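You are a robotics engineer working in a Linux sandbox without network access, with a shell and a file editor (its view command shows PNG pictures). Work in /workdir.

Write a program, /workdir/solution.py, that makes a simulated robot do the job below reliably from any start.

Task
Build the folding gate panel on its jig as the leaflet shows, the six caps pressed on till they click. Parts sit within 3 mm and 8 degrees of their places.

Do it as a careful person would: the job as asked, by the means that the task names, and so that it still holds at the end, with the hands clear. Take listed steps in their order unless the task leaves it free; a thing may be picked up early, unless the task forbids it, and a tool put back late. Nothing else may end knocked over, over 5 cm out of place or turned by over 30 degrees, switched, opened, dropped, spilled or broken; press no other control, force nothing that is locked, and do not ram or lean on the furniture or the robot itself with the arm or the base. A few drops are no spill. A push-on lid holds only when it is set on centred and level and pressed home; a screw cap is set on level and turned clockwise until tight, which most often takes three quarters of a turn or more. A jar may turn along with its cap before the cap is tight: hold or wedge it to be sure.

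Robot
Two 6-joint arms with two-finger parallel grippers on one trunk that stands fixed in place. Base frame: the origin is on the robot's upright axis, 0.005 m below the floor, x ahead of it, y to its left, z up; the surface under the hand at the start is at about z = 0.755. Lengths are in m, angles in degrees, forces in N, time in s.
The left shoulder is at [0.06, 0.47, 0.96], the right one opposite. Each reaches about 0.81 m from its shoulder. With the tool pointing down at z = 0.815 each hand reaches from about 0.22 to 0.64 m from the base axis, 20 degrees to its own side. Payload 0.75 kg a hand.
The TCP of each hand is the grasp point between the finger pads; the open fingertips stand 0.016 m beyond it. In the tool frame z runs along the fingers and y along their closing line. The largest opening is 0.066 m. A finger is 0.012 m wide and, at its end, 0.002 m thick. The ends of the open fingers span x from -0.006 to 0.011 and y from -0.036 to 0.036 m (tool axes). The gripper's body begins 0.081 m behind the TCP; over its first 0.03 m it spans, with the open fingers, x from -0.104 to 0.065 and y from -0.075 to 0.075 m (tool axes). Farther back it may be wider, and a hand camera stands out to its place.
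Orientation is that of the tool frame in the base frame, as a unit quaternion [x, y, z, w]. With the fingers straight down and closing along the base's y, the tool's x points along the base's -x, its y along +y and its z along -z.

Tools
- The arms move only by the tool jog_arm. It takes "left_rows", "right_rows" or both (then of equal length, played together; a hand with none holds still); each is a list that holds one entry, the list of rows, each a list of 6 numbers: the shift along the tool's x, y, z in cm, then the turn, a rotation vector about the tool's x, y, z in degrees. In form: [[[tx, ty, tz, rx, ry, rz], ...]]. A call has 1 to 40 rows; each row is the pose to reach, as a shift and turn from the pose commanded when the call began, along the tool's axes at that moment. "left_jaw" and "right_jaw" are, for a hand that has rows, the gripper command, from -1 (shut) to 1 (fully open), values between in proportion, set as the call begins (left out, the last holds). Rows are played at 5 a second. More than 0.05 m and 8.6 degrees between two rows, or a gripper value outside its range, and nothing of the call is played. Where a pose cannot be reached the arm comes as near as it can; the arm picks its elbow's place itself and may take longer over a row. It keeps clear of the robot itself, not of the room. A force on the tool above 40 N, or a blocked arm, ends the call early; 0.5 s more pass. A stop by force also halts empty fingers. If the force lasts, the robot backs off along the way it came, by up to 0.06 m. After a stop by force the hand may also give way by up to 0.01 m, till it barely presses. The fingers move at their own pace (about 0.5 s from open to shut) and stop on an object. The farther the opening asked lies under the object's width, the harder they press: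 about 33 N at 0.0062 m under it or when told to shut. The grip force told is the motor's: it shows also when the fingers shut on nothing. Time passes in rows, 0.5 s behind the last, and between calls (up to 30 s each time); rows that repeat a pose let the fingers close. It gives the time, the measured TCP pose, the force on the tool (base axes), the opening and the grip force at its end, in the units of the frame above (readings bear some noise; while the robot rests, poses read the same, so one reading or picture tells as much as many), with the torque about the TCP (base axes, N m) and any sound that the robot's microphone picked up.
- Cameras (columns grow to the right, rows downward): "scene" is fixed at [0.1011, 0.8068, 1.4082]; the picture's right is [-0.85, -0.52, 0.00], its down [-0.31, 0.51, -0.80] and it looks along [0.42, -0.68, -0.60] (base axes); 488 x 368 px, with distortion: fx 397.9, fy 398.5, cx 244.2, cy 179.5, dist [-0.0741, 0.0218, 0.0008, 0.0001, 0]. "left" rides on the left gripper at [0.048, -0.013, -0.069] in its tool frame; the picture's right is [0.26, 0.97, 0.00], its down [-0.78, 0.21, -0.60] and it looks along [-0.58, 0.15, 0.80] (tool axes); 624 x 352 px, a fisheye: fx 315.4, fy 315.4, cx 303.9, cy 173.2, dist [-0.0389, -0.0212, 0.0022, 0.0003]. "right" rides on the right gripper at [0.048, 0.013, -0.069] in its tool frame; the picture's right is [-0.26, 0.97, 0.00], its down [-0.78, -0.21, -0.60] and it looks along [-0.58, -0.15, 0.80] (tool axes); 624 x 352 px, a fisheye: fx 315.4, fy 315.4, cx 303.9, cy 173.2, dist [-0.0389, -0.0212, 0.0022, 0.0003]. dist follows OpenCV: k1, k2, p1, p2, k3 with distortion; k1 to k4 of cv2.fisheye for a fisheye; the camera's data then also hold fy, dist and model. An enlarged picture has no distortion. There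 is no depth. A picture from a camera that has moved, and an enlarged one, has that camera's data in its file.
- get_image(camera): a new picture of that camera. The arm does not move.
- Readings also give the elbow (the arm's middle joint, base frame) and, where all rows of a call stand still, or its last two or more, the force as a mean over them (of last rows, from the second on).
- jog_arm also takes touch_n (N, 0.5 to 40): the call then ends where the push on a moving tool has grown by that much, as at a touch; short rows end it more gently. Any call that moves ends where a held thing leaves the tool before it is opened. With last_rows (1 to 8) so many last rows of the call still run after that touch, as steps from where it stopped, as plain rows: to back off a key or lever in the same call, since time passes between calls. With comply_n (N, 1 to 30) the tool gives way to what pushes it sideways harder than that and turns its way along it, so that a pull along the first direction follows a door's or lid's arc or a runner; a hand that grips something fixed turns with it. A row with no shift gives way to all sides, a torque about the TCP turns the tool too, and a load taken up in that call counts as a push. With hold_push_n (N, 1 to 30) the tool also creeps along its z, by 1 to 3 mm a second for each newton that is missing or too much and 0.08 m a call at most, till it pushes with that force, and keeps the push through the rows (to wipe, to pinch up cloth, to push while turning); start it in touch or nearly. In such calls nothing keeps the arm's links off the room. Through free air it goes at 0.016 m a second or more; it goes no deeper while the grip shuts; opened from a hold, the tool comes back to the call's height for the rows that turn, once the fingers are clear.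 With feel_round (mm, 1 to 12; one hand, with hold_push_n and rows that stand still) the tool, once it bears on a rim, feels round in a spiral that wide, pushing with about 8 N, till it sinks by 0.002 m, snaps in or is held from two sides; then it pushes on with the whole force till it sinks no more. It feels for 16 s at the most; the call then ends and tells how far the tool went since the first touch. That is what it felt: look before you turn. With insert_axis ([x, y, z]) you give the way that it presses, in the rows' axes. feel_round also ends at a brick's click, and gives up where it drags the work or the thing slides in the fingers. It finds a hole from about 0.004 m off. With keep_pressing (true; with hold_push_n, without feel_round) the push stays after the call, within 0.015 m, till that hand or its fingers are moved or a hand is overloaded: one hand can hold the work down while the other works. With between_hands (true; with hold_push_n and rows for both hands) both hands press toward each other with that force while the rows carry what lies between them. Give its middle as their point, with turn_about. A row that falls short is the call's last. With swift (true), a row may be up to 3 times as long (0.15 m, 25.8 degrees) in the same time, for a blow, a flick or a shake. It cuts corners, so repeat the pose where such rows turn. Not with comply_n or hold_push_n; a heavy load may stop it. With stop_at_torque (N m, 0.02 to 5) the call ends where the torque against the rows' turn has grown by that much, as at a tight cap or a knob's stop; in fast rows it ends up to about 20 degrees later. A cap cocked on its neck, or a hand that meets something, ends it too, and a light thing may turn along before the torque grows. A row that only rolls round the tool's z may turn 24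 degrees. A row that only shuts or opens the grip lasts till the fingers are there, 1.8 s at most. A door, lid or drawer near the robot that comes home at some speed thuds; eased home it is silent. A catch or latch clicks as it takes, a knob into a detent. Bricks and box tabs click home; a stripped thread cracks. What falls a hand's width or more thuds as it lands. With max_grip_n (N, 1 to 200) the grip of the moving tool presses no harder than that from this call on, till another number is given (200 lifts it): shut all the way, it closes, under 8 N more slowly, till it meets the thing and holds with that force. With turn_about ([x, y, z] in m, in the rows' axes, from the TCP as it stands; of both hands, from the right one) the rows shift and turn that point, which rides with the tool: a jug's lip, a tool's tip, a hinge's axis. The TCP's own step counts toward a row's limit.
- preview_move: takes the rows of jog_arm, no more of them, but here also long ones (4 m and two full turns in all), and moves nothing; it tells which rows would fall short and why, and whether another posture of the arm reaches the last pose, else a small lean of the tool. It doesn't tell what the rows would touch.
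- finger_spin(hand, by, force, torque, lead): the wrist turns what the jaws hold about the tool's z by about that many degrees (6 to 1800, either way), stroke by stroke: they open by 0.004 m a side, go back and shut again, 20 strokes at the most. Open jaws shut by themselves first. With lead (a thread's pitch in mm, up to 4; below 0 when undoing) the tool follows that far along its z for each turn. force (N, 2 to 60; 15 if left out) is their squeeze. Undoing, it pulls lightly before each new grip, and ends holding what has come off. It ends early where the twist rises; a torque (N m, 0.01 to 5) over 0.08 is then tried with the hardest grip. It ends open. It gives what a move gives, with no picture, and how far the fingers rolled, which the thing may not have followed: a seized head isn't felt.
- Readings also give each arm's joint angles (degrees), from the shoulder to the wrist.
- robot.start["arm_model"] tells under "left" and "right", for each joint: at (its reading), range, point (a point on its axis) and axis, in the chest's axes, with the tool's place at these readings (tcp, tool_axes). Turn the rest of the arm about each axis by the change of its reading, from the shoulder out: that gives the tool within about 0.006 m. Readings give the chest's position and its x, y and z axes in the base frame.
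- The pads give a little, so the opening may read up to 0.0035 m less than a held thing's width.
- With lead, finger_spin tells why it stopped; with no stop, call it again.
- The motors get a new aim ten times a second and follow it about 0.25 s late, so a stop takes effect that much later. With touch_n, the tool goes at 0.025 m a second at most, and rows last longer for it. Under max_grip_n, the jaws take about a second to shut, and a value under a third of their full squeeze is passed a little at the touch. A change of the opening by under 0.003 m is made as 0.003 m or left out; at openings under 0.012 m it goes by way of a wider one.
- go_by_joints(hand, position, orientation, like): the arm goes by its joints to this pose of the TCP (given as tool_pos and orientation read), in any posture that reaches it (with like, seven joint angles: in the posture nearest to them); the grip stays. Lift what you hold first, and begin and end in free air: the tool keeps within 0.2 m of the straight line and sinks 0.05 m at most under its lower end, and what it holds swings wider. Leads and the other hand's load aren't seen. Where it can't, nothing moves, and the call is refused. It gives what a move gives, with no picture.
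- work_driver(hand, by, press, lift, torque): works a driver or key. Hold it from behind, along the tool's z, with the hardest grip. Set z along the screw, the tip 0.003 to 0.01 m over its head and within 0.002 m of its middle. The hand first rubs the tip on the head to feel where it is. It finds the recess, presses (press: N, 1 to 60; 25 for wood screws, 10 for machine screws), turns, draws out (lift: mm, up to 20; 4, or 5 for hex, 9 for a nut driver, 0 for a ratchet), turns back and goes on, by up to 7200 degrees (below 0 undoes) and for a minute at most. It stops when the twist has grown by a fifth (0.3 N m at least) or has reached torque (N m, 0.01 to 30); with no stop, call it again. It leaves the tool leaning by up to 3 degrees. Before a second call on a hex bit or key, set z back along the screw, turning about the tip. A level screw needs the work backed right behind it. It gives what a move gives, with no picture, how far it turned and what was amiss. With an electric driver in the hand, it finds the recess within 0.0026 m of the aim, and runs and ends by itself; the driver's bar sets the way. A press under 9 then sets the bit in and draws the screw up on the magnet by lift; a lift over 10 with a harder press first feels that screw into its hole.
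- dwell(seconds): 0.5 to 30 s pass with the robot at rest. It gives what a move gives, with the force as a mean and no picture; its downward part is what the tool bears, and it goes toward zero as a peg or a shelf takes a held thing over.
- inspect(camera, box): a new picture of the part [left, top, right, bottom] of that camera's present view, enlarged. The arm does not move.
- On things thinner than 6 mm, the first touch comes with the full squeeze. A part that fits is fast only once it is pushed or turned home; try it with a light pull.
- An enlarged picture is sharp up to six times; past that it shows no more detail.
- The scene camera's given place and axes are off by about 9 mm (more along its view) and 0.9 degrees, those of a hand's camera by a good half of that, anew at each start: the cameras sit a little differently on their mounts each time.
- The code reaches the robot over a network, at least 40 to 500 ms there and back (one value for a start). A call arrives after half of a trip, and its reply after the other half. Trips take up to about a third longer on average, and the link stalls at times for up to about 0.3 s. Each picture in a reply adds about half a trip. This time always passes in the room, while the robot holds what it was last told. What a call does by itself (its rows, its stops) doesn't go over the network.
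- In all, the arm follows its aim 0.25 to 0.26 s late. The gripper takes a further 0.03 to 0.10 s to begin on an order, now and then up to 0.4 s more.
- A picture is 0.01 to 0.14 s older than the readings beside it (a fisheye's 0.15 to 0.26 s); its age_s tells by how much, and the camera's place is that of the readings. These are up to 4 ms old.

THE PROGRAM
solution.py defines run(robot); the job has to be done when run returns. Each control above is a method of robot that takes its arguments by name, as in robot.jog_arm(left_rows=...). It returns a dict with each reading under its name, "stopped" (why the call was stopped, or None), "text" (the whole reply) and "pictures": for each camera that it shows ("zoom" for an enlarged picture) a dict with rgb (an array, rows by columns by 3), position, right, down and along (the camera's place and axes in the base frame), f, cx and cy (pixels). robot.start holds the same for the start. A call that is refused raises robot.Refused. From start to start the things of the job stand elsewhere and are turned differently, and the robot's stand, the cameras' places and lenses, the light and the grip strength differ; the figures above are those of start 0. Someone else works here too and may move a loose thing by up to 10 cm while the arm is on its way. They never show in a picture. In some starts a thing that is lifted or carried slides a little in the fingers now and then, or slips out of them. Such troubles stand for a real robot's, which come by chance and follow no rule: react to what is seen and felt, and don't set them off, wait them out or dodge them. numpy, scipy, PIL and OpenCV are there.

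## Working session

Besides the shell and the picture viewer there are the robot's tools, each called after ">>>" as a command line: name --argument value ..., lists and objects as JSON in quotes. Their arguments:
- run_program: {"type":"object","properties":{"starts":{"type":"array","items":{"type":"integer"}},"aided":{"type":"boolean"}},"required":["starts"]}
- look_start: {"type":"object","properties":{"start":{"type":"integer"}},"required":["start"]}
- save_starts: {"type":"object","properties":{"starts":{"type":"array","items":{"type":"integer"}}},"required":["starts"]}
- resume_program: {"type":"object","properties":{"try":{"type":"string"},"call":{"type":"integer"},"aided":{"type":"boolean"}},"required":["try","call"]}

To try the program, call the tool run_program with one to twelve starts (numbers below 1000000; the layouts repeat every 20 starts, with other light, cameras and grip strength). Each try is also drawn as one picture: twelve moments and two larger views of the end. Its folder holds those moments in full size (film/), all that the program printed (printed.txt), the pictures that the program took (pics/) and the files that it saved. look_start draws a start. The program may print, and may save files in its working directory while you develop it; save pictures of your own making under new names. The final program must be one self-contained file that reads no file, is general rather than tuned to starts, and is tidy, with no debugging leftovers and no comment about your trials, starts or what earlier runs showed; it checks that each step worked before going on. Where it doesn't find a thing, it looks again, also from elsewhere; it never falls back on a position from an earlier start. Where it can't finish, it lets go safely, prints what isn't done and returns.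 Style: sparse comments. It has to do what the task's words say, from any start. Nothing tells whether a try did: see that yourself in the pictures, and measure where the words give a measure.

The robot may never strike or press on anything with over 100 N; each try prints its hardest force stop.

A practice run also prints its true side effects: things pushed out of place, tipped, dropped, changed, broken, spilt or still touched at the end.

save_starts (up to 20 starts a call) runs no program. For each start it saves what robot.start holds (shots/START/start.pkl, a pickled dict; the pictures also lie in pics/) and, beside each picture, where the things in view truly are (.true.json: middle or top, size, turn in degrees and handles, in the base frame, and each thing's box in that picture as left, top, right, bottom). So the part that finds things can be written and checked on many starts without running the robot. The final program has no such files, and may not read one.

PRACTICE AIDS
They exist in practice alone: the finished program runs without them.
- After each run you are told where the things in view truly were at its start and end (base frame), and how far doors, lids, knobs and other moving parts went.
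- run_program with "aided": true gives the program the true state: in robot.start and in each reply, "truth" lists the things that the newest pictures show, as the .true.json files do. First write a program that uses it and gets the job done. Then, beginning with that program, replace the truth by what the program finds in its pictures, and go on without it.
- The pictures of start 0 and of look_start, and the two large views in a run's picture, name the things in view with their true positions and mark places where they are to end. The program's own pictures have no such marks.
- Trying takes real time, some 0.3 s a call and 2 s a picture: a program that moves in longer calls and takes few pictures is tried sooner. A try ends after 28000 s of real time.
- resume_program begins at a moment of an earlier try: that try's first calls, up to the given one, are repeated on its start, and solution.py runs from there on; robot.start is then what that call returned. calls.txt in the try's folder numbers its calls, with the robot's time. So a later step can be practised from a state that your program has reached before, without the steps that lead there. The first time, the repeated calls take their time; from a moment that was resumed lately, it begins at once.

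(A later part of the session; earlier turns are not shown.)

```bash
cd /workdir && cat src/e_plan.py src/f_task.py dev/devhook.py dev/build.py dev/show.py dev/offline.py
```

```text
# ---------------------------------------------------------------- planning

OPEN, WIDTH = 28.0, 16.0
RELAY = 3.0
TILTS = np.array([-50, -40, -30, -20, -10, 0, 10, 20, 27, 35, 40, 45]) * DEG
# The fingers' lowest corner over the foot of a part: as liked, and at most.
DEPTH = {'post': (3.0, 7.0), 'slat': (-4.0, 0.8), 'spacer': (-3.0, 0.8), 'cap': (3.0, 6.0)}
MOST_DROP = {'post': 0.5, 'slat': 7.0, 'spacer': 7.0, 'cap': 0.5}


def is_bar(kind):
    return family(kind) in ('post', 'slat')


def raised(pose, height):
    return shift(z=height) @ pose


def hand_cloud():
    clouds = []
    for side, opening in itertools.product((-1, 1), (WIDTH + 1, OPEN)):
        rings = np.reshape(finger_piece(FINGER, side, opening), (-1, 4, 3))
        clouds += [np.linspace(rings[0], rings[1], 7), np.linspace(rings[1], rings[2], 3), rings[3:],
                   (rings[0] + rings[0, ::-1]) / 2]
    for solid in (Solid(points, UNSEEN) for points in PALM):
        clouds.append(np.linspace(solid.points[solid.edges[:, 0]], solid.points[solid.edges[:, 1]], 7))
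    return np.unique(np.concatenate([c.reshape(-1, 3) for c in clouds]).round(1), axis=0)


HAND = hand_cloud()


def grips(kind):
    """Rows of tilt, offset along the part, and cost."""
    offsets = (0, -15, 15, -30, 30, -45, 45, -60, 60) if is_bar(kind) else (0,)
    return np.array([(tilt, offset, (abs(tilt - 30 * DEG) / (25 * DEG)) ** 1.5 + (offset / 30) ** 2)
                     for tilt in TILTS for offset in offsets])


def grasp(kind, tilt, offset):
    """The tool's pose in the axes of a part."""
    tool = tool_pose(0, offset, 0, 90 * DEG, tilt)
    corners = apply(tool, [[FINGER[0, 1], 0, 16], [FINGER[0, 2], 0, 16]])
    ahead = (3.1 - 4 * np.sin(2 * tilt)) * np.cos(tilt) + 16 * np.sin(tilt)
    return shift(0, -ahead, DEPTH[family(kind)][0] - corners[..., 2].min(-1)) @ tool


def stances(kind):
    """The ways in which a part can be turned and still be the same; a bar may also roll a little."""
    if is_bar(kind):
        yaw, roll = np.repeat([0, np.pi], 3), np.tile([0, -4 * DEG, 4 * DEG], 2)
        return spin('z', yaw) @ spin('y', roll), 20 * abs(roll)
    return spin('z', np.arange(0, 360, 10) * DEG), np.zeros(36)


def rate(bench, arm, tools, relief, most_lift):
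    """The cost of working at these tool poses, and how far each must be raised to clear what lies there."""
    q = arm.joints(tools)
    room = np.minimum(joint_room(q), joint_room(arm.joints(raised(tools, 45.0))) + 3 * DEG)
    cost, lift, near = np.full(room.shape, np.inf), np.zeros(room.shape), room > 0
    if near.any():
        q, points = q[near] / DEG, apply(tools[near], HAND)
        margin = np.clip(0.7 + 0.1 * (10 - HAND[:, 2]), 0.7, 7)
        lift[near] = np.maximum(0, (relief.under(points) + margin - points[..., 2]).max(-1))
        cost[near] = (np.exp(-room[near] / (3 * DEG)) + (np.maximum(0, -q[:, 2] - 25) / 30) ** 2
                      + (np.maximum(0, 30 - q[:, 4]) / 12) ** 2 + 0.1 * lift[near] + 0.3 * intrusion(bench, points))
    cost[lift > most_lift] = np.inf
    return cost, lift


def options(bench, arm, kind, pose, relief, taking, chosen=None):
    """For each grip, the cost and the tool pose of the best way to take a part at a pose or to put it there."""
    tilt, offset, _ = (grips(kind) if chosen is None else chosen[None]).T
    turns, extra = stances(kind)
    tools = pose @ turns @ grasp(kind, tilt, offset)[:, None]
    most = np.ptp(DEPTH[family(kind)]) if taking else MOST_DROP[family(kind)]
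    cost, lift = rate(bench, arm, tools, relief, most)
    best = np.arange(len(tools)), (cost + extra).argmin(1)
    return (cost + extra)[best], raised(tools[best], lift[best])


def rests(bench, part):
    """Poses on the jig where a part can lie level for a while, to be taken anew."""
    others = [b for b in bench.bodies if b is not part]
    exact, wide = Relief(others), Relief(others, 14)
    half = part.solids[0].points[:, 1].max()
    line = np.linspace(-half, half, 57) if is_bar(part.kind) else np.zeros(1)
    poses = []
    for x, y, yaw in itertools.product(np.linspace(-125, 125, 9), np.linspace(-105, 105, 7),
                                       np.arange(0, 180, 22.5 if is_bar(part.kind) else 180) * DEG):
        pose = bench.jig.pose @ level(x, y, 0, yaw)
        points = apply(pose, np.outer(line, [0, 1, 0]))
        heights = exact.under(points)
        top = wide.under(points).max()
        borne = line[heights > top - 0.5]
        flat = top < TABLE_Z + DECK + 1
        if len(borne) and (flat or family(part.kind) == 'slat' and TABLE_Z + 25 < top < TABLE_Z + DECK + 23) and (
                not is_bar(part.kind) or borne.min() < -40 and borne.max() > 40):
            poses.append(raised(pose, top - TABLE_Z))
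    return poses


def plan(bench, parts, goal):
    """The next carry toward a goal: (part, arm, grip, where to lay it down on the way or None)."""
    plans = []
    for part in parts:
        relief = Relief([b for b in bench.bodies if b is not part], 2)
        kinds = grips(part.kind)

        def costs(pose, taking):
            return np.array([options(bench, arm, part.kind, pose, relief, taking)[0] for arm in bench.arms])
        take = costs(part.pose, True) + kinds[:, 2] + part.failures
        plans.append((take + costs(goal, False), take, part))
    total, _, part = min(plans, key=lambda p: p[0].min())
    cost, rest = total.min(), None
    if cost > RELAY:
        _, take, other = min(plans, key=lambda p: p[1].min())
        relief = Relief([b for b in bench.bodies if b is not other], 2)
        put = costs(goal, False) + kinds[:, 2]
        for pose in rests(bench, other):
            first = take + costs(pose, False)
            if first.min() + put.min() + RELAY < cost:
                both = first.min() + (costs(pose, True) + put).min() + RELAY + other.rested * RELAY
                if both < cost:
                    cost, total, part, rest = both, first, other, pose
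    if not np.isfinite(cost):
        raise Trouble(f'no arm can bring a {part.kind} to its place')
    arm, grip = np.unravel_index(total.argmin(), total.shape)
    DEV.say('PLAN', part.kind, bench.arms[arm].hand, 'tilt %.0f off %.0f cost %.1f' % (kinds[grip, 0] / DEG, kinds[grip, 1], cost), '' if rest is None else 'rest %s' % untwist(inv(bench.jig.pose) @ rest)[[0, 1, 2, 5]])  # DEV
    return part, bench.arms[arm], kinds[grip], rest


# ---------------------------------------------------------------- the job

class Slot:
    """A place in the panel: a nest for a post, or the pins (post, end) that a part goes on."""

    def __init__(self, kind, height, *pins):
        self.kind, self.height, self.pins, self.part = kind, height, pins, None


def leaflet():
    lower, upper = POST_TOP, POST_TOP + LAYER
    return [[Slot('post', 0.0, (post, 0)) for post in (-1, 1, 0)],
            [Slot('spacer', lower, pin) for pin in ((-1, 1), (1, -1))],
            [Slot('riveted slat', lower, (post, -1), (post + 1, 1)) for post in (-1, 0)],
            [Slot('plain slat', upper, (post, 1), (post + 1, -1)) for post in (-1, 0)],
            [Slot('spacer', upper, pin) for pin in ((-1, -1), (1, 1))],
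            [Slot('cap', upper + LAYER, pin) for pin in itertools.product((-1, 0, 1), (-1, 1))]]


def key_points(kind):
    return np.array([[0, -HOLE_Y, 0], [0, HOLE_Y, 0]] if is_bar(kind) else [[0.0, 0, 0]])


class Job(Bench):
    def __init__(self, robot):
        super().__init__(robot)
        self.steps = leaflet()

    def pin(self, post, end):
        """The foot of the post under a pin."""
        body = next(slot.part for slot in self.steps[0] if slot.pins[0][0] == post)
        return max(apply(body.pose, [[0, -PIN_Y, 0], [0, PIN_Y, 0]]), key=lambda p: end * p @ self.jig.pose[:3, 1])

    def seat(self, slot):
        if slot.kind == 'post':
            return self.jig.pose @ shift(PITCH * slot.pins[0][0], 0, DECK)
        pins = np.array([self.pin(*pin) for pin in slot.pins])
        along = pins[-1] - pins[0]
        return level(*pins.mean(0)[:2], TABLE_Z + DECK + slot.height, np.arctan2(-along[0], along[1]))

    def look_at_load(self, arm, slip):
        """Looks, allowing for the held part to have slid, or swung about the fingertips."""
        part = arm.held
        tips = apply(inv(arm.hold), [3, 0, 14])
        turns = np.diag([0.02, 0.02, 0.005]) if is_bar(part.kind) else np.diag([0.02, 0.01, 0.0])
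        part.doubt = slip * np.block([[np.diag([0.6, 1.0, 0.4]), np.cross(tips, turns).T], [np.zeros((3, 3)), turns]])
        before = arm.hold  # DEV
        good = self.look(arm, 3 * slip)
        DEV.say('  load match %.2f/%.0f w %.0f' % (part.match, part.edges, arm.opening), 'slip', untwist(inv(before) @ arm.hold) / [1, 1, 1, DEG, DEG, DEG])  # DEV
        return good

    def take(self, part, arm, grip):
        self.ready(arm)
        relief = Relief([b for b in self.bodies if b is not part], 2)
        tool = options(self, arm, part.kind, part.pose, relief, True, grip)[1][0]
        where = inv(part.pose) @ tool
        self.travel(arm, self.above(arm, tool, 70))
        if arm.jaw < 45:
            arm.set_jaw(50.0, rows=1)
        part.loosen(4)
        if not self.look(arm, 8) or part.match < 0.45:
            raise Trouble(f'the {part.kind} is not where it was')
        tips = np.array([[3.0, 0, 16]])
        clear = part.solids[0].points[:, 2].max() - apply(where, HAND)[:, 2].min() + 7
        arm.jaw = OPEN
        arm.glide(raised(part.pose @ where, clear), 12)
        part.loosen(2)
        if not self.look(arm, 4) or part.match < 0.45:
            raise Trouble(f'the {part.kind} is not where it was')
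        arm.settle(raised(part.pose @ where, clear), tips, 2.5, 4)
        arm.glide(raised(part.pose @ where, 1.5), 6)
        arm.settle(part.pose @ where, tips, 1.0, 0.8, tries=5)
        DEV.say('TAKE miss', apply(inv(part.pose @ where) @ arm.pose(), tips) - tips, arm.misses(part.pose @ where, tips))  # DEV
        arm.hold = inv(arm.pose()) @ part.pose
        arm.set_jaw(0.0)
        DEV.say('  grip', arm.opening, arm.reply[arm.hand + '_grip_force'], arm.misses(part.pose @ where, tips))  # DEV
        if not 10 < arm.opening < 19:
            raise Trouble(f'the fingers missed the {part.kind}')
        arm.held, part.rides = part, True
        arm.glide(raised(arm.pose(), 40.0), 8)
        self.look_at_load(arm, 2)

    def above(self, arm, tool, height):
        heights = np.arange(height, 25, -5.0)
        tools = raised(tool, heights)
        return tools[np.minimum(joint_room(arm.joints(tools)), 0).argmax()]

    def put(self, arm, seat, mouth):
        """Brings the held part to its seat, which begins to guide it `mouth` mm higher up."""
        part = arm.held
        relief = Relief([b for b in self.bodies if b is not part], 2)
        turns, extra = stances(part.kind)
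        tools = seat() @ turns @ inv(arm.hold)
        cost, lift = rate(self, arm, tools, relief, MOST_DROP[family(part.kind)] + 4)
        best = np.argmin(cost + extra + 0.1 * np.nan_to_num(abs(arm.joints(tools) - arm.q).max(1)))

        def goal(height):
            return raised(seat() @ turns[best] @ inv(arm.hold), height), apply(arm.hold, key_points(part.kind))
        self.travel(arm, self.above(arm, goal(0.0)[0], 70))
        self.look_at_load(arm, 1.5)
        arm.glide(goal(mouth + 5)[0], 12)
        self.look_at_load(arm, 1)
        DEV.say('HOVER', arm.misses(*goal(mouth + 3)).ravel())  # DEV
        arm.settle(*goal(mouth + 3), 0.7)
        DEV.say('SETTLED', arm.misses(*goal(mouth + 3)).ravel())  # DEV
        self.look_at_load(arm, 1)
        DEV.say('SEEN', arm.misses(*goal(mouth + 3)).ravel())  # DEV
        for height in np.linspace(mouth + 3, lift[best], 4)[1:]:
            arm.nudge(arm.best_shift(*goal(height))[0], free=False)
            DEV.say('DOWN', height, arm.misses(*goal(height)).ravel(), arm.reply[arm.hand + '_wrist_force'])  # DEV
        self.look_at_load(arm, 1)
        DEV.say('SEEN', arm.misses(*goal(height)).ravel())  # DEV
        if part.kind == 'cap' and mouth:
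            for _ in range(8):
                arm.nudge(arm.pose()[2, :3] * -4, free=False)
                DEV.say('PRESS', arm.misses(*goal(0.0)).ravel(), arm.reply[arm.hand + '_wrist_force'], arm.opening)  # DEV
            self.look_at_load(arm, 1)
            arm.nudge(arm.pose()[2, :3] * 32, free=False)
        arm.set_jaw(OPEN)
        arm.held, part.rides, part.pose = None, False, seat()
        arm.glide(raised(arm.pose(), 45.0), 8)
        arm.set_jaw(50.0, rows=1)
        part.loosen(2)
        self.look(arm, 5)
        DEV.say('PUT', part.match, part.edges, untwist(inv(seat()) @ part.pose) / [1, 1, 1, DEG, DEG, DEG])  # DEV

    def fill(self, slot):
        while not slot.part:
            DEV.checkpoint(self)  # DEV
            part, arm, grip, rest = plan(self, [b for b in self.all(slot.kind) if not b.slot], self.seat(slot))
            self.take(part, arm, grip)
            if rest is None:
                self.put(arm, lambda: self.seat(slot), (21 - DECK if slot.kind == 'post' else PIN_TOP) - slot.height)
                slot.part, part.slot = part, slot
            else:
                part.rested += 1
                self.put(arm, lambda: rest, 0.0)

    def build(self):
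        for step in self.steps:
            for slot in step:
                self.fill(slot)


def run(robot):
    job = Job(robot)
    job.survey()
    job.build()
    for arm in job.arms:
        job.park(arm)
import numpy as np, cv2, pickle, time, traceback, os
np.set_printoptions(precision=2,suppress=True,linewidth=220)
last=[];LOG=[];EV=[];SAVE=False;N=[0];G={};T=[0.0]
def fitted(sets):
    global last; last=sets
def draw(e,scale=1):
    im=np.clip(e.view.image*1.25,0,255); im=cv2.resize(im,None,fx=scale,fy=scale,interpolation=cv2.INTER_CUBIC); im=(255*(np.clip(im,0,255)/255.)**.75).astype(np.uint8)
    for u,f in zip(e.pixels,e.found):
        p=((u+.5)*scale-.5); cv2.circle(im,tuple((p*16).astype(int)),13,(0,255,255) if f else (255,0,0),-1,cv2.LINE_AA,4)
    return im
def say(*a):
    print('[%d %.0fs]'%(len(LOG)-1,T[0]),*[np.round(x,2) if isinstance(x,(float,np.floating)) else x for x in a],flush=True,file=open('dev.txt','a') if SAVE else None)
def event(name,**k): EV.append((len(LOG)-1,name,k))
def looked(arm,world,*a):
    event('look',hand=arm.hand,q=arm.q.copy(),tool=arm.pose(),mount=arm.mount.copy(),white=arm.white,opening=arm.opening,bodies=[(b.kind,b.pose.copy(),b.rides,b.edges,b.match,b.doubt.copy()) for b in world.bodies])
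    if SAVE and last:
        os.makedirs('fit',exist_ok=True); cv2.imwrite('fit/%04d.jpg'%(len(LOG)-1),np.hstack([draw(e) for e in last])[...,::-1],[cv2.IMWRITE_JPEG_QUALITY,88])
    if a: say(*a)
class Proxy:
    def __init__(s,r): s._r=r;s.Refused=r.Refused;s.start=r.start;LOG.append(('start',{},slim(r.start)))
    def __getattr__(s,n):
        def f(**k):
            try: r=getattr(s._r,n)(**k)
            except s.Refused as e:
                say('REFUSED',n,str(e)[:300]); LOG.append((n,k,None)); raise
            LOG.append((n,k,slim(r))); T[0]=r.get('time_s',T[0])
            if r.get('stopped'): say('STOPPED',r['stopped'][:150])
            for key in r:
                if 'sound' in key or 'heard' in key: say('SOUND',key,r[key])
            return r
        return f
def slim(r):
    r=dict(r); r['pictures']={c:{k:v for k,v in p.items() if k!='rgb'} for c,p in (r.get('pictures') or {}).items()}; return r
def wrap(run,g):
    def go(robot):
        global SAVE,G; SAVE=True; G=g; t=time.time()
        try: run(Proxy(robot))
        except Exception: print(traceback.format_exc()[-700:])
        pickle.dump((LOG,EV),open('log.pkl','wb')); print('real %.0f s cpu %.0f s'%(time.time()-t,time.process_time()))
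    return go
def load(run):
    import glob
    d=glob.glob('/workdir/runs/%s*'%run)[0] if not os.path.isdir('/workdir/runs/'+run) else '/workdir/runs/'+run
    L,E=pickle.load(open(d+'/log.pkl','rb')); files=sorted(glob.glob(d+'/pics/*_zoom.png'),key=lambda f:int(os.path.basename(f).split('_')[0])); it=iter(files)
    for n,k,r in L:
        if n=='inspect' and r: r['pictures']['zoom']['file']=next(it,None)
    return L,E
def picture(entry):
    p=dict(entry[2]['pictures']['zoom']); p['rgb']=cv2.imread(p['file'])[...,::-1].copy(); return p
def checkpoint(job):
    if not SAVE: return
    os.makedirs('cp',exist_ok=True)
    class P(pickle.Pickler):
        def persistent_id(s,o):
            if isinstance(o,Proxy): return 'robot'
            if isinstance(o,type) and G.get(o.__name__) is o and o.__name__ not in('Rotation',): return o.__name__
    P(open('cp/%d.pkl'%(len(LOG)-1+BASE[0]),'wb')).dump(job)
BASE=[0]
def restore(fn,g,robot=None):
    class U(pickle.Unpickler):
        def persistent_load(s,p): return robot if p=='robot' else g[p]
    job=U(open(fn,'rb')).load(); BASE[0]=int(os.path.basename(fn)[:-4])
    for b in job.bodies: b.solids=g['SHAPES'][b.kind]
    return job
import sys,glob,re
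src=''.join(open(f).read() for f in sorted(glob.glob('/workdir/src/[a-y]_*.py')))
if len(sys.argv)>1 and sys.argv[1]=='final':
    out='\n'.join(l for l in src.split('\n') if not l.endswith('# DEV'))
    open('/workdir/solution.py','w').write(out)
else:
    src=src.replace('import itertools\n','import itertools, sys; sys.path.insert(0,"/workdir/dev"); import devhook as DEV\n',1)
    open('/workdir/dev/core.py','w').write(src)
    if len(sys.argv)>1 and sys.argv[1]!='core':
        extra=open(sys.argv[1]).read() if sys.argv[1]!='dev' else ''
        open('/workdir/solution.py','w').write(src+'\n'+extra+'\nrun=DEV.wrap(run,globals())\n')
import sys,cv2,glob,numpy as np
run=sys.argv[1];sc=float(sys.argv[2]);ims=[]
for a in sys.argv[3:]:
    n,_,k=a.partition(':');im=cv2.imread('/workdir/runs/%s/fit/%04d.jpg'%(run,int(n)))
    P=[im[:,i:i+624] for i in range(0,im.shape[1],624)]
    for p in([P[int(k)]] if k else P):
        p=cv2.resize(p,None,fx=sc,fy=sc,interpolation=cv2.INTER_AREA);cv2.putText(p,a,(3,16),0,.55,(0,255,255),1,cv2.LINE_AA);ims.append(p)
c=min(len(ims),max(1,int(1600/ims[0].shape[1])))
if len(ims)==4 and c==3:c=2
while len(ims)%c: ims.append(ims[0]*0)
cv2.imwrite('/tmp/l.png',np.vstack([np.hstack(ims[i:i+c]) for i in range(0,len(ims),c)]))
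import sys,json,glob,pickle; sys.path.insert(0,'/workdir/dev')
from core import *
def truth(s):
    T={}
    for f in glob.glob(f'/workdir/shots/{s%20}/pics/*.true.json'):
        d=json.load(open(f)); d=d if isinstance(d,list) else d.get('things',d)
        for t in d: T[(t['name'],tuple(np.round(t['centre'],3)))]=t
    return list(T.values())
class Fake:
    Refused=KeyError
    def __init__(s,n): s.start=pickle.load(open(f'/workdir/shots/{n}/start.pkl','rb'))
    def get_image(s,camera): return s.start
    def inspect(s,camera,box):
        p=s.start['pictures'][camera];f={0:145.5,60:237,128:416}[box[0]]
        K=np.array([[p['f'],0,p['cx']-.5],[0,p['fy'],p['cy']-.5],[0,0,1]]);K2=np.array([[f,0,311.5],[0,f,311.5],[0,0,1]])
        m=cv2.fisheye.initUndistortRectifyMap(K,np.array(p['dist']),np.eye(3),K2,(624,624),cv2.CV_32FC1)
        return {'pictures':{'zoom':dict(rgb=cv2.remap(p['rgb'],*m,cv2.INTER_LINEAR),f=f,cx=312,cy=312)}}
if __name__=='__main__':
    Arm.set_jaw=lambda *a,**k:None; Bench.hover=lambda *a,**k:None; DEV.say=lambda *a:None
    for n in range(20):
        b=Bench(Fake(n));del DEV.EV[:];ok=[b.get_bearings(a) for a in b.arms[::-1]];T=truth(n);o=[]
        if b.jig:
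            j=[t for t in T if 'jig' in t['name']][0];J=level(*np.multiply(j['centre'],1000),j['yaw']*DEG)
            M=min([J@spin('z',a)@inv(b.jig.pose) for a in(0,np.pi)],key=lambda T:abs(yaw_of(T)));o.append((J[:2,3]-b.jig.place[:2]).round())
            for t in b.all('tray'):
                P=[x for x in T if x['name'].endswith(t.kind[:4])];F=level(*np.mean([x['centre'] for x in P],0)*1000,P[0]['yaw']*DEG)
                D=inv(F)@M@t.pose;o+=[t.kind,D[:2,3].round(),round(wrap(yaw_of(D),np.pi)/DEG)]
        print(n,ok,*o,[max(e['all']) for _,k,e in DEV.EV if k=='try' and .4<max(e['all'])[0]<.8].__repr__().replace('np.float64',''))
```

```bash
cd /workdir && grep -v ' look ' runs/017_start19/dev.txt | cut -c1-170; ls runs/017_start19 runs/017_start19/cp
```

```text
[9 7s] fingers 0.79 75.0 [2.37 1.19 9.19] [202. 190. 172.]
[9 7s] jig [(np.float64(0.9), 499), (np.float64(0.09), 551), (np.float64(0.27), 593), (np.float64(0.04), 558)]
[15 15s] fingers 1.0 71.0 [ 2.46 -3.2   3.15] [131. 126. 115.]
[15 15s] jig [(np.float64(0.89), 445), (np.float64(0.28), 471), (np.float64(0.06), 536), (np.float64(0.05), 586)]
[42 59s] PLAN post left tilt 27 off 0 cost 3.1 rest [-31.25  70.    14.5    1.57]
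[54 75s] TAKE miss [[-0.12  0.24 -0.44]] [[0.24 0.31 0.33]]
[55 76s]   grip 15.4 20.9 [[0.06 0.45 0.48]]
[58 78s]   load match 0.97/233 w 15 slip [ 0.16 -0.74 -0.25  0.45  0.5   0.21]
[64 86s]   load match 0.93/235 w 15 slip [ 0.71  0.67 -0.62 -0.05 -2.43  0.05]
[67 89s]   load match 0.88/237 w 15 slip [ 0.04  0.05 -0.3   0.19  0.14  0.04]
[67 89s] HOVER [-1.78  0.92 -0.27 -2.15  0.9   0.09]
[71 94s] SETTLED [ 0.77 -0.04  1.74  0.53 -0.04 -0.01]
[73 94s]   load match 0.85/238 w 15 slip [-0.05 -0.02 -0.23  0.2   0.37  0.07]
[73 94s] SEEN [ 0.82 -0.15  1.14  0.93 -0.14  0.25]
[74 95s] DOWN 2.0 [ 0.82 -0.15  2.14  0.93 -0.14  1.25] [4.8, -7.1, -2.5]
[75 96s] DOWN 1.0 [ 1.21 -0.38  1.33  1.53 -0.36  0.72] [-4.5, 7.2, 2.3]
[76 97s] DOWN 0.0 [0.9  0.19 1.69 1.13 0.2  0.9 ] [5.2, -7.0, -1.6]
[78 97s]   load match 0.89/237 w 15 slip [ 0.06  0.39 -0.16 -0.1  -0.11 -0.01]
[78 97s] SEEN [ 0.96 -0.02  1.57  1.22 -0.01  0.27]
[83 103s] PUT 0.82 227.2 [ 0.09 -1.01  0.    0.    0.   -0.25]
[83 103s] PLAN post right tilt 27 off 0 cost 0.0 
[93 116s] TAKE miss [[ 0.61  0.27 -0.45]] [[0.26 0.35 0.68]]
[94 118s]   grip 15.4 20.5 [[0.57 0.47 0.63]]
[97 120s]   load match 0.73/234 w 15 slip [ 0.65  1.73 -1.08 -0.87 -4.42 -0.04]
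[103 129s]   load match 0.94/239 w 15 slip [-0.51  0.51 -0.38  0.12  3.23  0.09]
[106 132s]   load match 0.86/241 w 15 slip [-0.08 -0.31  0.15  0.23  0.45  0.06]
[106 132s] HOVER [ 0.06 -1.82 -0.11  0.09 -2.27  2.2 ]
[108 135s] SETTLED [-0.07 -0.05 -0.41 -0.09  0.34 -0.44]
[110 135s]   load match 0.83/234 w 15 slip [ 0.18  1.7  -0.09 -0.93 -0.9  -0.31]
[110 135s] SEEN [-1.77 -0.38  1.19 -1.81  1.12 -2.16]
[111 136s] DOWN 6.33 [-1.93  0.13  0.68 -1.95  1.01 -2.41] [1.1, 1.6, 3.2]
[112 137s] DOWN 3.17 [-2.   -0.04  0.58 -2.07  1.5  -1.45] [-9.8, -10.8, 3.4]
[113 138s] DOWN 0.0 [-1.97  0.07  1.37 -2.04  1.87 -0.94] [-1.3, 0.2, 4.5]
[115 138s]   load match 0.84/231 w 15 slip [ 0.01  0.88 -0.   -0.76 -0.05  0.09]
[115 138s] SEEN [-2.72  0.02  2.68 -2.72  1.42 -2.34]
[120 144s] PUT 0.86 233.0 [-0.11 -1.88  0.    0.    0.   -0.12]
[120 144s] PLAN post left tilt 27 off 0 cost 0.0 
[130 156s] TAKE miss [[ 0.02 -0.11  0.29]] [[-0.12 -0.14 -0.25]]
[131 158s]   grip 15.5 21.1 [[-0.13 -0.21 -0.23]]
[134 160s]   load match 0.95/233 w 15 slip [-0.19 -0.6  -0.76  0.38  0.59  0.1 ]
[140 168s]   load match 0.94/231 w 15 slip [ 0.19  0.39 -0.23 -0.1  -0.96  0.17]
[143 170s]   load match 0.94/229 w 15 slip [-0.09  0.17  0.38 -0.37  0.42 -0.13]
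[143 170s] HOVER [-1.19  0.15  2.62 -1.21  0.34  1.16]
[144 172s] SETTLED [-0.37  0.55  1.23 -0.34 -0.14  0.13]
[146 172s]   load match 0.92/230 w 15 slip [-0.01  0.12  0.02 -0.09  0.15  0.01]
[146 172s] SEEN [-0.47  0.18  1.54 -0.45 -0.42  0.  ]
[147 174s] DOWN 6.33 [-0.71  0.88 -0.29 -0.66 -0.12 -2.11] [-1.1, -0.2, 3.2]
[148 175s] DOWN 3.17 [-0.43  0.56  0.22 -0.39 -0.51 -1.18] [0.0, -1.5, 3.2]
[149 176s] DOWN 0.0 [-0.15  0.71  0.02 -0.12  0.   -1.24] [0.0, -0.6, 4.3]
[151 176s]   load match 0.91/225 w 15 slip [ 0.01  0.12  0.    0.1  -0.01  0.1 ]
[151 176s] SEEN [-0.06  0.55 -0.14 -0.05  0.25 -1.22]
[156 181s] PUT 0.85 227.2 [ 0.44 -1.23  0.    0.    0.    0.  ]
[156 181s] PLAN post left tilt 27 off 0 cost 0.1 
[168 196s] TAKE miss [[-0.01  0.14  0.26]] [[-0.14  0.11 -0.24]]
[169 198s]   grip 15.4 21.7 [[-0.21  0.1  -0.24]]
[172 200s]   load match 0.96/234 w 15 slip [ 0.03 -0.64 -0.64  0.46  0.67  0.12]
[178 208s]   load match 0.91/232 w 15 slip [ 0.18  0.26 -0.11 -0.1  -0.93  0.1 ]
[181 211s]   load match 0.94/231 w 15 slip [-0.09  0.17  0.3  -0.34  0.56 -0.11]
[181 211s] HOVER [-1.63  0.17  1.23 -1.64 -0.07 -1.32]
[190 220s] SETTLED [ 0.34 -0.43  0.19  0.34 -0.51  0.86]
[192 220s]   load match 0.94/232 w 15 slip [-0.01  0.13  0.02 -0.1   0.09  0.01]
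[192 220s] SEEN [ 0.36 -0.32  0.39  0.35 -0.24  0.65]
[193 222s] DOWN 6.33 [ 1.16 -1.31  3.4   1.16 -1.44  4.41] [4.6, -8.2, -2.7]
[194 223s] DOWN 3.17 [ 1.64 -1.92  5.22  1.65 -2.23  7.09] [4.8, -7.4, -0.2]
[195 224s] DOWN 0.0 [ 2.58 -2.98  3.58  2.44 -1.03  7.29] [1.8, -3.3, 5.8]
[197 224s]   load match 0.95/229 w 15 slip [-0.   -0.12  0.06 -1.14 -0.03  0.11]
[197 224s] SEEN [ 2.34 -3.42  5.8   2.22 -1.27  5.41]
[202 230s] PUT 0.41 226.2 [-0.72  1.02  0.    0.    0.    0.83]
[202 230s] PLAN spacer left tilt 35 off 0 cost 0.5 
[217 248s] TAKE miss [[-0.75  0.66  0.24]] [[-0.74  0.35 -0.63]]
[218 250s]   grip 15.1 21.3 [[-0.58  0.46 -0.69]]
[221 252s]   load match 0.97/41 w 15 slip [-0.7  -0.    0.83  0.4  -0.12  0.  ]
[225 256s]   load match 0.93/40 w 15 slip [-0.12  0.16  0.03  0.16 -0.01  0.  ]
[228 259s]   load match 0.87/41 w 15 slip [ 0.11 -0.02  0.04  0.16 -0.01  0.  ]
[228 259s] HOVER [-0.41 -0.06  1.33]
[228 259s] SETTLED [-0.41 -0.06  1.33]
[230 259s]   load match 0.90/41 w 15 slip [-0.01  0.03  0.04  0.13 -0.02  0.  ]
[230 259s] SEEN [-2.21 -0.14  1.44]
[231 261s] DOWN 15.15 [ 0.73 -3.22  3.73] [-8.9, 14.1, 3.7]
[232 262s] DOWN 10.29 [ 2.88 -4.1   6.91] [0.5, -1.7, 5.8]
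[233 263s] DOWN 5.44 [ 3.66 -5.15 11.71] [1.6, -1.3, 7.4]
[235 263s]   load match 0.92/41 w 15 slip [ 0.13 -0.09  0.11  0.09 -0.02 -0.  ]
[235 263s] SEEN [ 3.45 -5.18 12.06]
[240 269s] PUT 0.2 46.0 [ 0.99 -0.02  0.    0.    0.    0.  ]
[240 269s] PLAN spacer left tilt 27 off 0 cost 0.4 
[252 284s] TAKE miss [[-0.7  -0.19 -0.  ]] [[ 0.64  0.15 -0.32]]
[253 285s]   grip 15.9 21.1 [[ 0.35 -0.76 -0.25]]
[256 287s]   load match 0.96/41 w 16 slip [ 0.42 -0.04  0.76 -1.14  0.08  0.  ]
[260 291s]   load match 0.87/41 w 16 slip [ 0.01 -0.    0.11 -0.19  0.03  0.  ]
[263 294s]   load match 0.97/42 w 16 slip [-0.07 -0.15  0.06 -0.08  0.02 -0.  ]
[263 294s] HOVER [-1.44  1.59  0.2 ]
[268 300s] SETTLED [-0.24  0.38  0.22]
[270 300s]   load match 0.92/42 w 16 slip [ 0.07  0.02 -0.01 -0.23  0.05 -0.  ]
[270 300s] SEEN [-0.02  0.3   0.75]
[271 301s] DOWN 15.06 [1.45 0.12 4.65] [12.8, -4.9, -2.7]
[272 302s] DOWN 10.12 [ 0.71 -0.05  5.38] [10.1, -5.2, -0.9]
[273 304s] DOWN 5.18 [0.84 0.04 1.72] [-12.0, 6.3, 4.1]
[275 304s]   load match 0.74/37 w 16 slip [-0.13 -0.05  0.03 -0.01  0.01 -0.  ]
[275 304s] SEEN [-0.43 -0.03  1.52]
[280 309s] PUT 0.64 41.0 [-0.26  0.25  0.    0.    0.    0.  ]
[280 309s] PLAN riveted slat right tilt 27 off 0 cost 0.4 
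[289 320s] TAKE miss [[ 0.31  0.35 -0.63]] [[-0.01  0.35  0.7 ]]
[290 322s]   grip 15.3 21.3 [[0.04 0.45 0.54]]
[293 324s]   load match 0.96/248 w 15 slip [ 0.32 -0.03 -0.02  0.12 -1.78 -0.  ]
[299 332s]   load match 0.89/244 w 15 slip [-0.04  0.01  0.14  0.01  0.25 -0.04]
[302 334s]   load match 0.89/246 w 15 slip [-0.03 -0.01  0.01  0.01  0.25 -0.03]
[302 334s] HOVER [-1.76 -0.68  0.81 -1.26  0.1  -0.99]
[310 344s] SETTLED [-0.18 -0.05 -0.09 -0.19 -0.07  0.19]
[312 344s]   load match 0.90/245 w 15 slip [-0.   -0.    0.   -0.01  0.14 -0.01]
[312 344s] SEEN [ 0.01 -1.3  -0.15  0.63 -0.36  0.08]
[313 346s] DOWN 13.33 [1.29 0.44 4.43 1.58 0.88 4.53] [-7.9, -10.3, 1.7]
[314 347s] DOWN 6.67 [0.93 0.39 4.06 2.03 2.08 5.03] [2.0, 4.6, 3.2]
[315 348s] DOWN 0.0 [ 1.49  1.53  9.97  2.56  3.18 12.22] [5.1, 7.1, 11.1]
[317 348s]   load match 0.83/249 w 15 slip [-0.    0.03  0.03  2.21 -0.38 -0.06]
[317 348s] SEEN [ 1.76  1.93  6.22  2.11  2.91 16.37]
[322 353s] PUT 0.61 210.4 [4.   1.   0.   0.   0.   0.55]
[322 353s] PLAN riveted slat right tilt 45 off -15 cost 4.3 rest [ 93.75 -35.    28.5    1.18]
[334 367s] TAKE miss [[-0.71  0.69  0.61]] [[-0.03 -0.7  -0.93]]
[335 368s]   grip 15.3 20.7 [[ 0.39  0.31 -0.82]]
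[338 370s]   load match 0.92/236 w 15 slip [-0.59  0.25 -0.03 -0.02  0.79 -0.  ]
[340 374s] REFUSED go_by_joints it found no way there; nothing moved
runs/017_start19:
calls.txt
cp
dev.txt
film
film.png
fit
log.pkl
pics
printed.txt
solution.py

runs/017_start19/cp:
120.pkl
156.pkl
202.pkl
240.pkl
280.pkl
322.pkl
42.pkl
83.pkl
```

View /workdir/runs/017_start19/film.png

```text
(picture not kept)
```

```bash
cd /workdir && grep ' look ' runs/017_start19/dev.txt | cut -c1-150 | sed -n 1,200p | awk 'NR>8' ; cat runs/017_start19/printed.txt | tail -30
```

```text
[42 59s] look l reach 8 match 929/1095 cam [-0.28  0.36  1.78  0.67  0.73  0.5 ]
[45 65s] look l reach 8 match 584/709 cam [ 0.92  0.5   0.89  0.59 -0.26  0.01]
[48 68s] look l reach 4 match 537/591 cam [-0.34  0.1  -0.52  0.01  0.01 -0.  ]
[58 78s] look l reach 6 match 353/386 cam [-0.39 -0.04 -0.12 -0.03 -0.   -0.05]
[64 86s] look l reach 5 match 390/511 cam [ 1.79  1.15 -1.77  0.03 -0.2  -0.07]
[67 89s] look l reach 3 match 210/321 cam [ 1.44 -0.1  -0.1  -0.05  0.04  0.12]
[73 94s] look l reach 3 match 240/325 cam [-0.22 -0.12 -0.1   0.02  0.05 -0.02]
[78 97s] look l reach 3 match 222/310 cam [-0.23  0.02  0.22 -0.04  0.03 -0.01]
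[83 103s] look l reach 5 match 667/869 cam [-0.3   0.36 -0.33  0.09 -0.19 -0.12]
[88 110s] look r reach 8 match 883/1091 cam [-0.78 -1.11  0.15 -0.16  0.01 -0.03]
[91 113s] look r reach 4 match 603/776 cam [ 0.69  0.37 -0.21  0.11 -0.02  0.13]
[97 120s] look r reach 6 match 412/513 cam [-0.43  0.13  0.01 -0.01 -0.03 -0.15]
[103 129s] look r reach 4 match 374/540 cam [-0.25  0.17 -0.27  0.11  0.02 -0.  ]
[106 132s] look r reach 3 match 290/405 cam [ 1.08 -0.2   0.08 -0.06 -0.06 -0.02]
[110 135s] look r reach 3 match 292/439 cam [-0.09 -0.02 -0.02 -0.03 -0.02 -0.01]
[115 138s] look r reach 3 match 270/413 cam [ 0.08 -0.23 -0.03 -0.02  0.07 -0.01]
[120 144s] look r reach 5 match 695/898 cam [-0.36  0.36  0.42  0.12 -0.03 -0.  ]
[125 150s] look l reach 8 match 539/607 cam [-0.87 -0.35  3.42  0.13 -0.14  0.04]
[128 153s] look l reach 4 match 497/548 cam [-0.48 -0.64  0.    0.06  0.   -0.01]
[134 160s] look l reach 6 match 274/327 cam [ 0.21  0.44  0.04  0.03  0.08 -0.01]
[140 168s] look l reach 4 match 440/585 cam [ 0.8   0.58 -1.96 -0.22 -0.14 -0.02]
[143 170s] look l reach 3 match 363/459 cam [ 0.37  0.48 -0.43 -0.    0.05  0.14]
[146 172s] look l reach 3 match 354/447 cam [ 0.17  0.25  0.   -0.04  0.06 -0.01]
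[151 176s] look l reach 3 match 314/396 cam [-0.07 -0.08  0.06 -0.05  0.01 -0.02]
[156 181s] look l reach 5 match 694/862 cam [-0.28 -0.19  0.11  0.12 -0.11 -0.08]
[162 189s] look l reach 8 match 478/524 cam [ 0.57 -0.01  3.29 -0.13 -0.38 -0.06]
[165 192s] look l reach 4 match 439/479 cam [ 0.07 -0.1  -0.31  0.06  0.06 -0.02]
[172 200s] look l reach 6 match 252/291 cam [ 0.16  0.31 -0.28  0.01 -0.02 -0.02]
[178 208s] look l reach 4 match 412/566 cam [-0.01  0.36 -1.91 -0.12 -0.18 -0.31]
[181 211s] look l reach 3 match 319/439 cam [ 0.99  1.13 -0.19 -0.   -0.02  0.03]
[192 220s] look l reach 3 match 346/468 cam [-0.18  0.05  0.   -0.01 -0.   -0.04]
[197 224s] look l reach 3 match 336/431 cam [ 0.43  0.27 -0.02  0.04 -0.07  0.02]
[202 230s] look l reach 5 match 573/863 cam [-0.91 -0.76  0.15  0.1   0.11 -0.03]
[208 239s] look l reach 8 match 488/681 cam [0.27 1.72 5.28 0.04 0.33 0.03]
[211 242s] look l reach 4 match 466/547 cam [ 0.16 -1.92 -1.43  0.   -0.1   0.18]
[221 252s] look l reach 6 match 433/548 cam [ 0.05  0.02  0.13 -0.08 -0.06  0.1 ]
[225 256s] look l reach 4 match 736/995 cam [-2.95  0.89 -2.95  0.34 -0.13 -0.17]
[228 259s] look l reach 3 match 677/937 cam [ 2.08 -0.78 -0.69 -0.17  0.06 -0.01]
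[230 259s] look l reach 3 match 689/933 cam [ 0.12 -0.02 -0.06 -0.02 -0.02  0.02]
[235 263s] look l reach 3 match 662/901 cam [ 0.36 -0.23 -0.19 -0.03 -0.   -0.01]
[240 269s] look l reach 5 match 884/1245 cam [-1.    0.29 -0.32 -0.03 -0.04 -0.09]
[245 276s] look l reach 8 match 474/547 cam [-0.87  0.82  2.58  0.18 -0.27  0.21]
[248 278s] look l reach 4 match 362/418 cam [ 0.15 -0.53 -1.01  0.03 -0.08  0.1 ]
[256 287s] look l reach 6 match 358/418 cam [-0.06  0.19 -0.03 -0.02  0.09 -0.08]
[260 291s] look l reach 4 match 408/570 cam [-0.6  -0.38  3.45 -0.26  0.1  -0.25]
[263 294s] look l reach 3 match 445/582 cam [ 0.66 -0.41  0.53 -0.06  0.11  0.1 ]
[270 300s] look l reach 3 match 443/599 cam [-0.52 -0.01 -0.63  0.04  0.04  0.03]
[275 304s] look l reach 3 match 460/625 cam [ 0.14 -0.49  0.18 -0.    0.08  0.1 ]
[280 309s] look l reach 5 match 565/725 cam [-0.51  0.57 -0.09 -0.02 -0.05 -0.07]
[285 315s] look r reach 8 match 919/1061 cam [-0.13  0.23 -1.59 -0.22 -0.06  0.01]
[288 318s] look r reach 4 match 615/770 cam [ 0.21 -0.03  0.19  0.08 -0.03 -0.02]
[293 324s] look r reach 6 match 382/548 cam [-0.3   0.26 -0.46 -0.09 -0.14  0.05]
[299 332s] look r reach 4 match 459/616 cam [ 0.38  0.86  0.88 -0.01 -0.01 -0.05]
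[302 334s] look r reach 3 match 283/437 cam [ 0.1  -0.12 -0.13 -0.05 -0.07  0.07]
[312 344s] look r reach 3 match 258/430 cam [-0.01 -0.31  0.04 -0.01  0.   -0.02]
[317 348s] look r reach 3 match 261/411 cam [-0.09  0.15 -0.12 -0.04 -0.    0.06]
[322 353s] look r reach 5 match 579/957 cam [ 0.14  0.04  0.6   0.02  0.04 -0.06]
[325 357s] look r reach 8 match 952/1119 cam [ 1.16 -0.97  0.16 -0.15  0.05  0.16]
[328 360s] look r reach 4 match 743/958 cam [ 0.91  0.17 -0.31  0.19 -0.02 -0.14]
[338 370s] look r reach 6 match 506/678 cam [ 0.15 -0.15  0.2  -0.05 -0.01  0.06]
ion.py", line 1280, in run
    job.build()
    ~~~~~~~~~^^
  File "solution.py", line 1274, in build
    self.fill(slot)
    ~~~~~~~~~^^^^^^
  File "solution.py", line 1269, in fill
    self.put(arm, lambda: rest, 0.0)
    ~~~~~~~~^^^^^^^^^^^^^^^^^^^^^^^^
  File "solution.py", line 1231, in put
    self.travel(arm, self.above(arm, goal(0.0)[0], 70))
    ~~~~~~~~~~~^^^^^^^^^^^^^^^^^^^^^^^^^^^^^^^^^^^^^^^^
  File "solution.py", line 768, in travel
    arm.swing(stop)
    ~~~~~~~~~^^^^^^
  File "solution.py", line 599, in swing
    raise Trouble(f'the {self.hand} arm cannot get there: {refusal}') from None
<run_path>.Trouble: the right arm cannot get there: it found no way there; nothing moved

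real 448 s cpu 30 s
```

```bash
cd /workdir && python dev/show.py 017_start19 1 192 202 && echo ok
```

```text
ok
```

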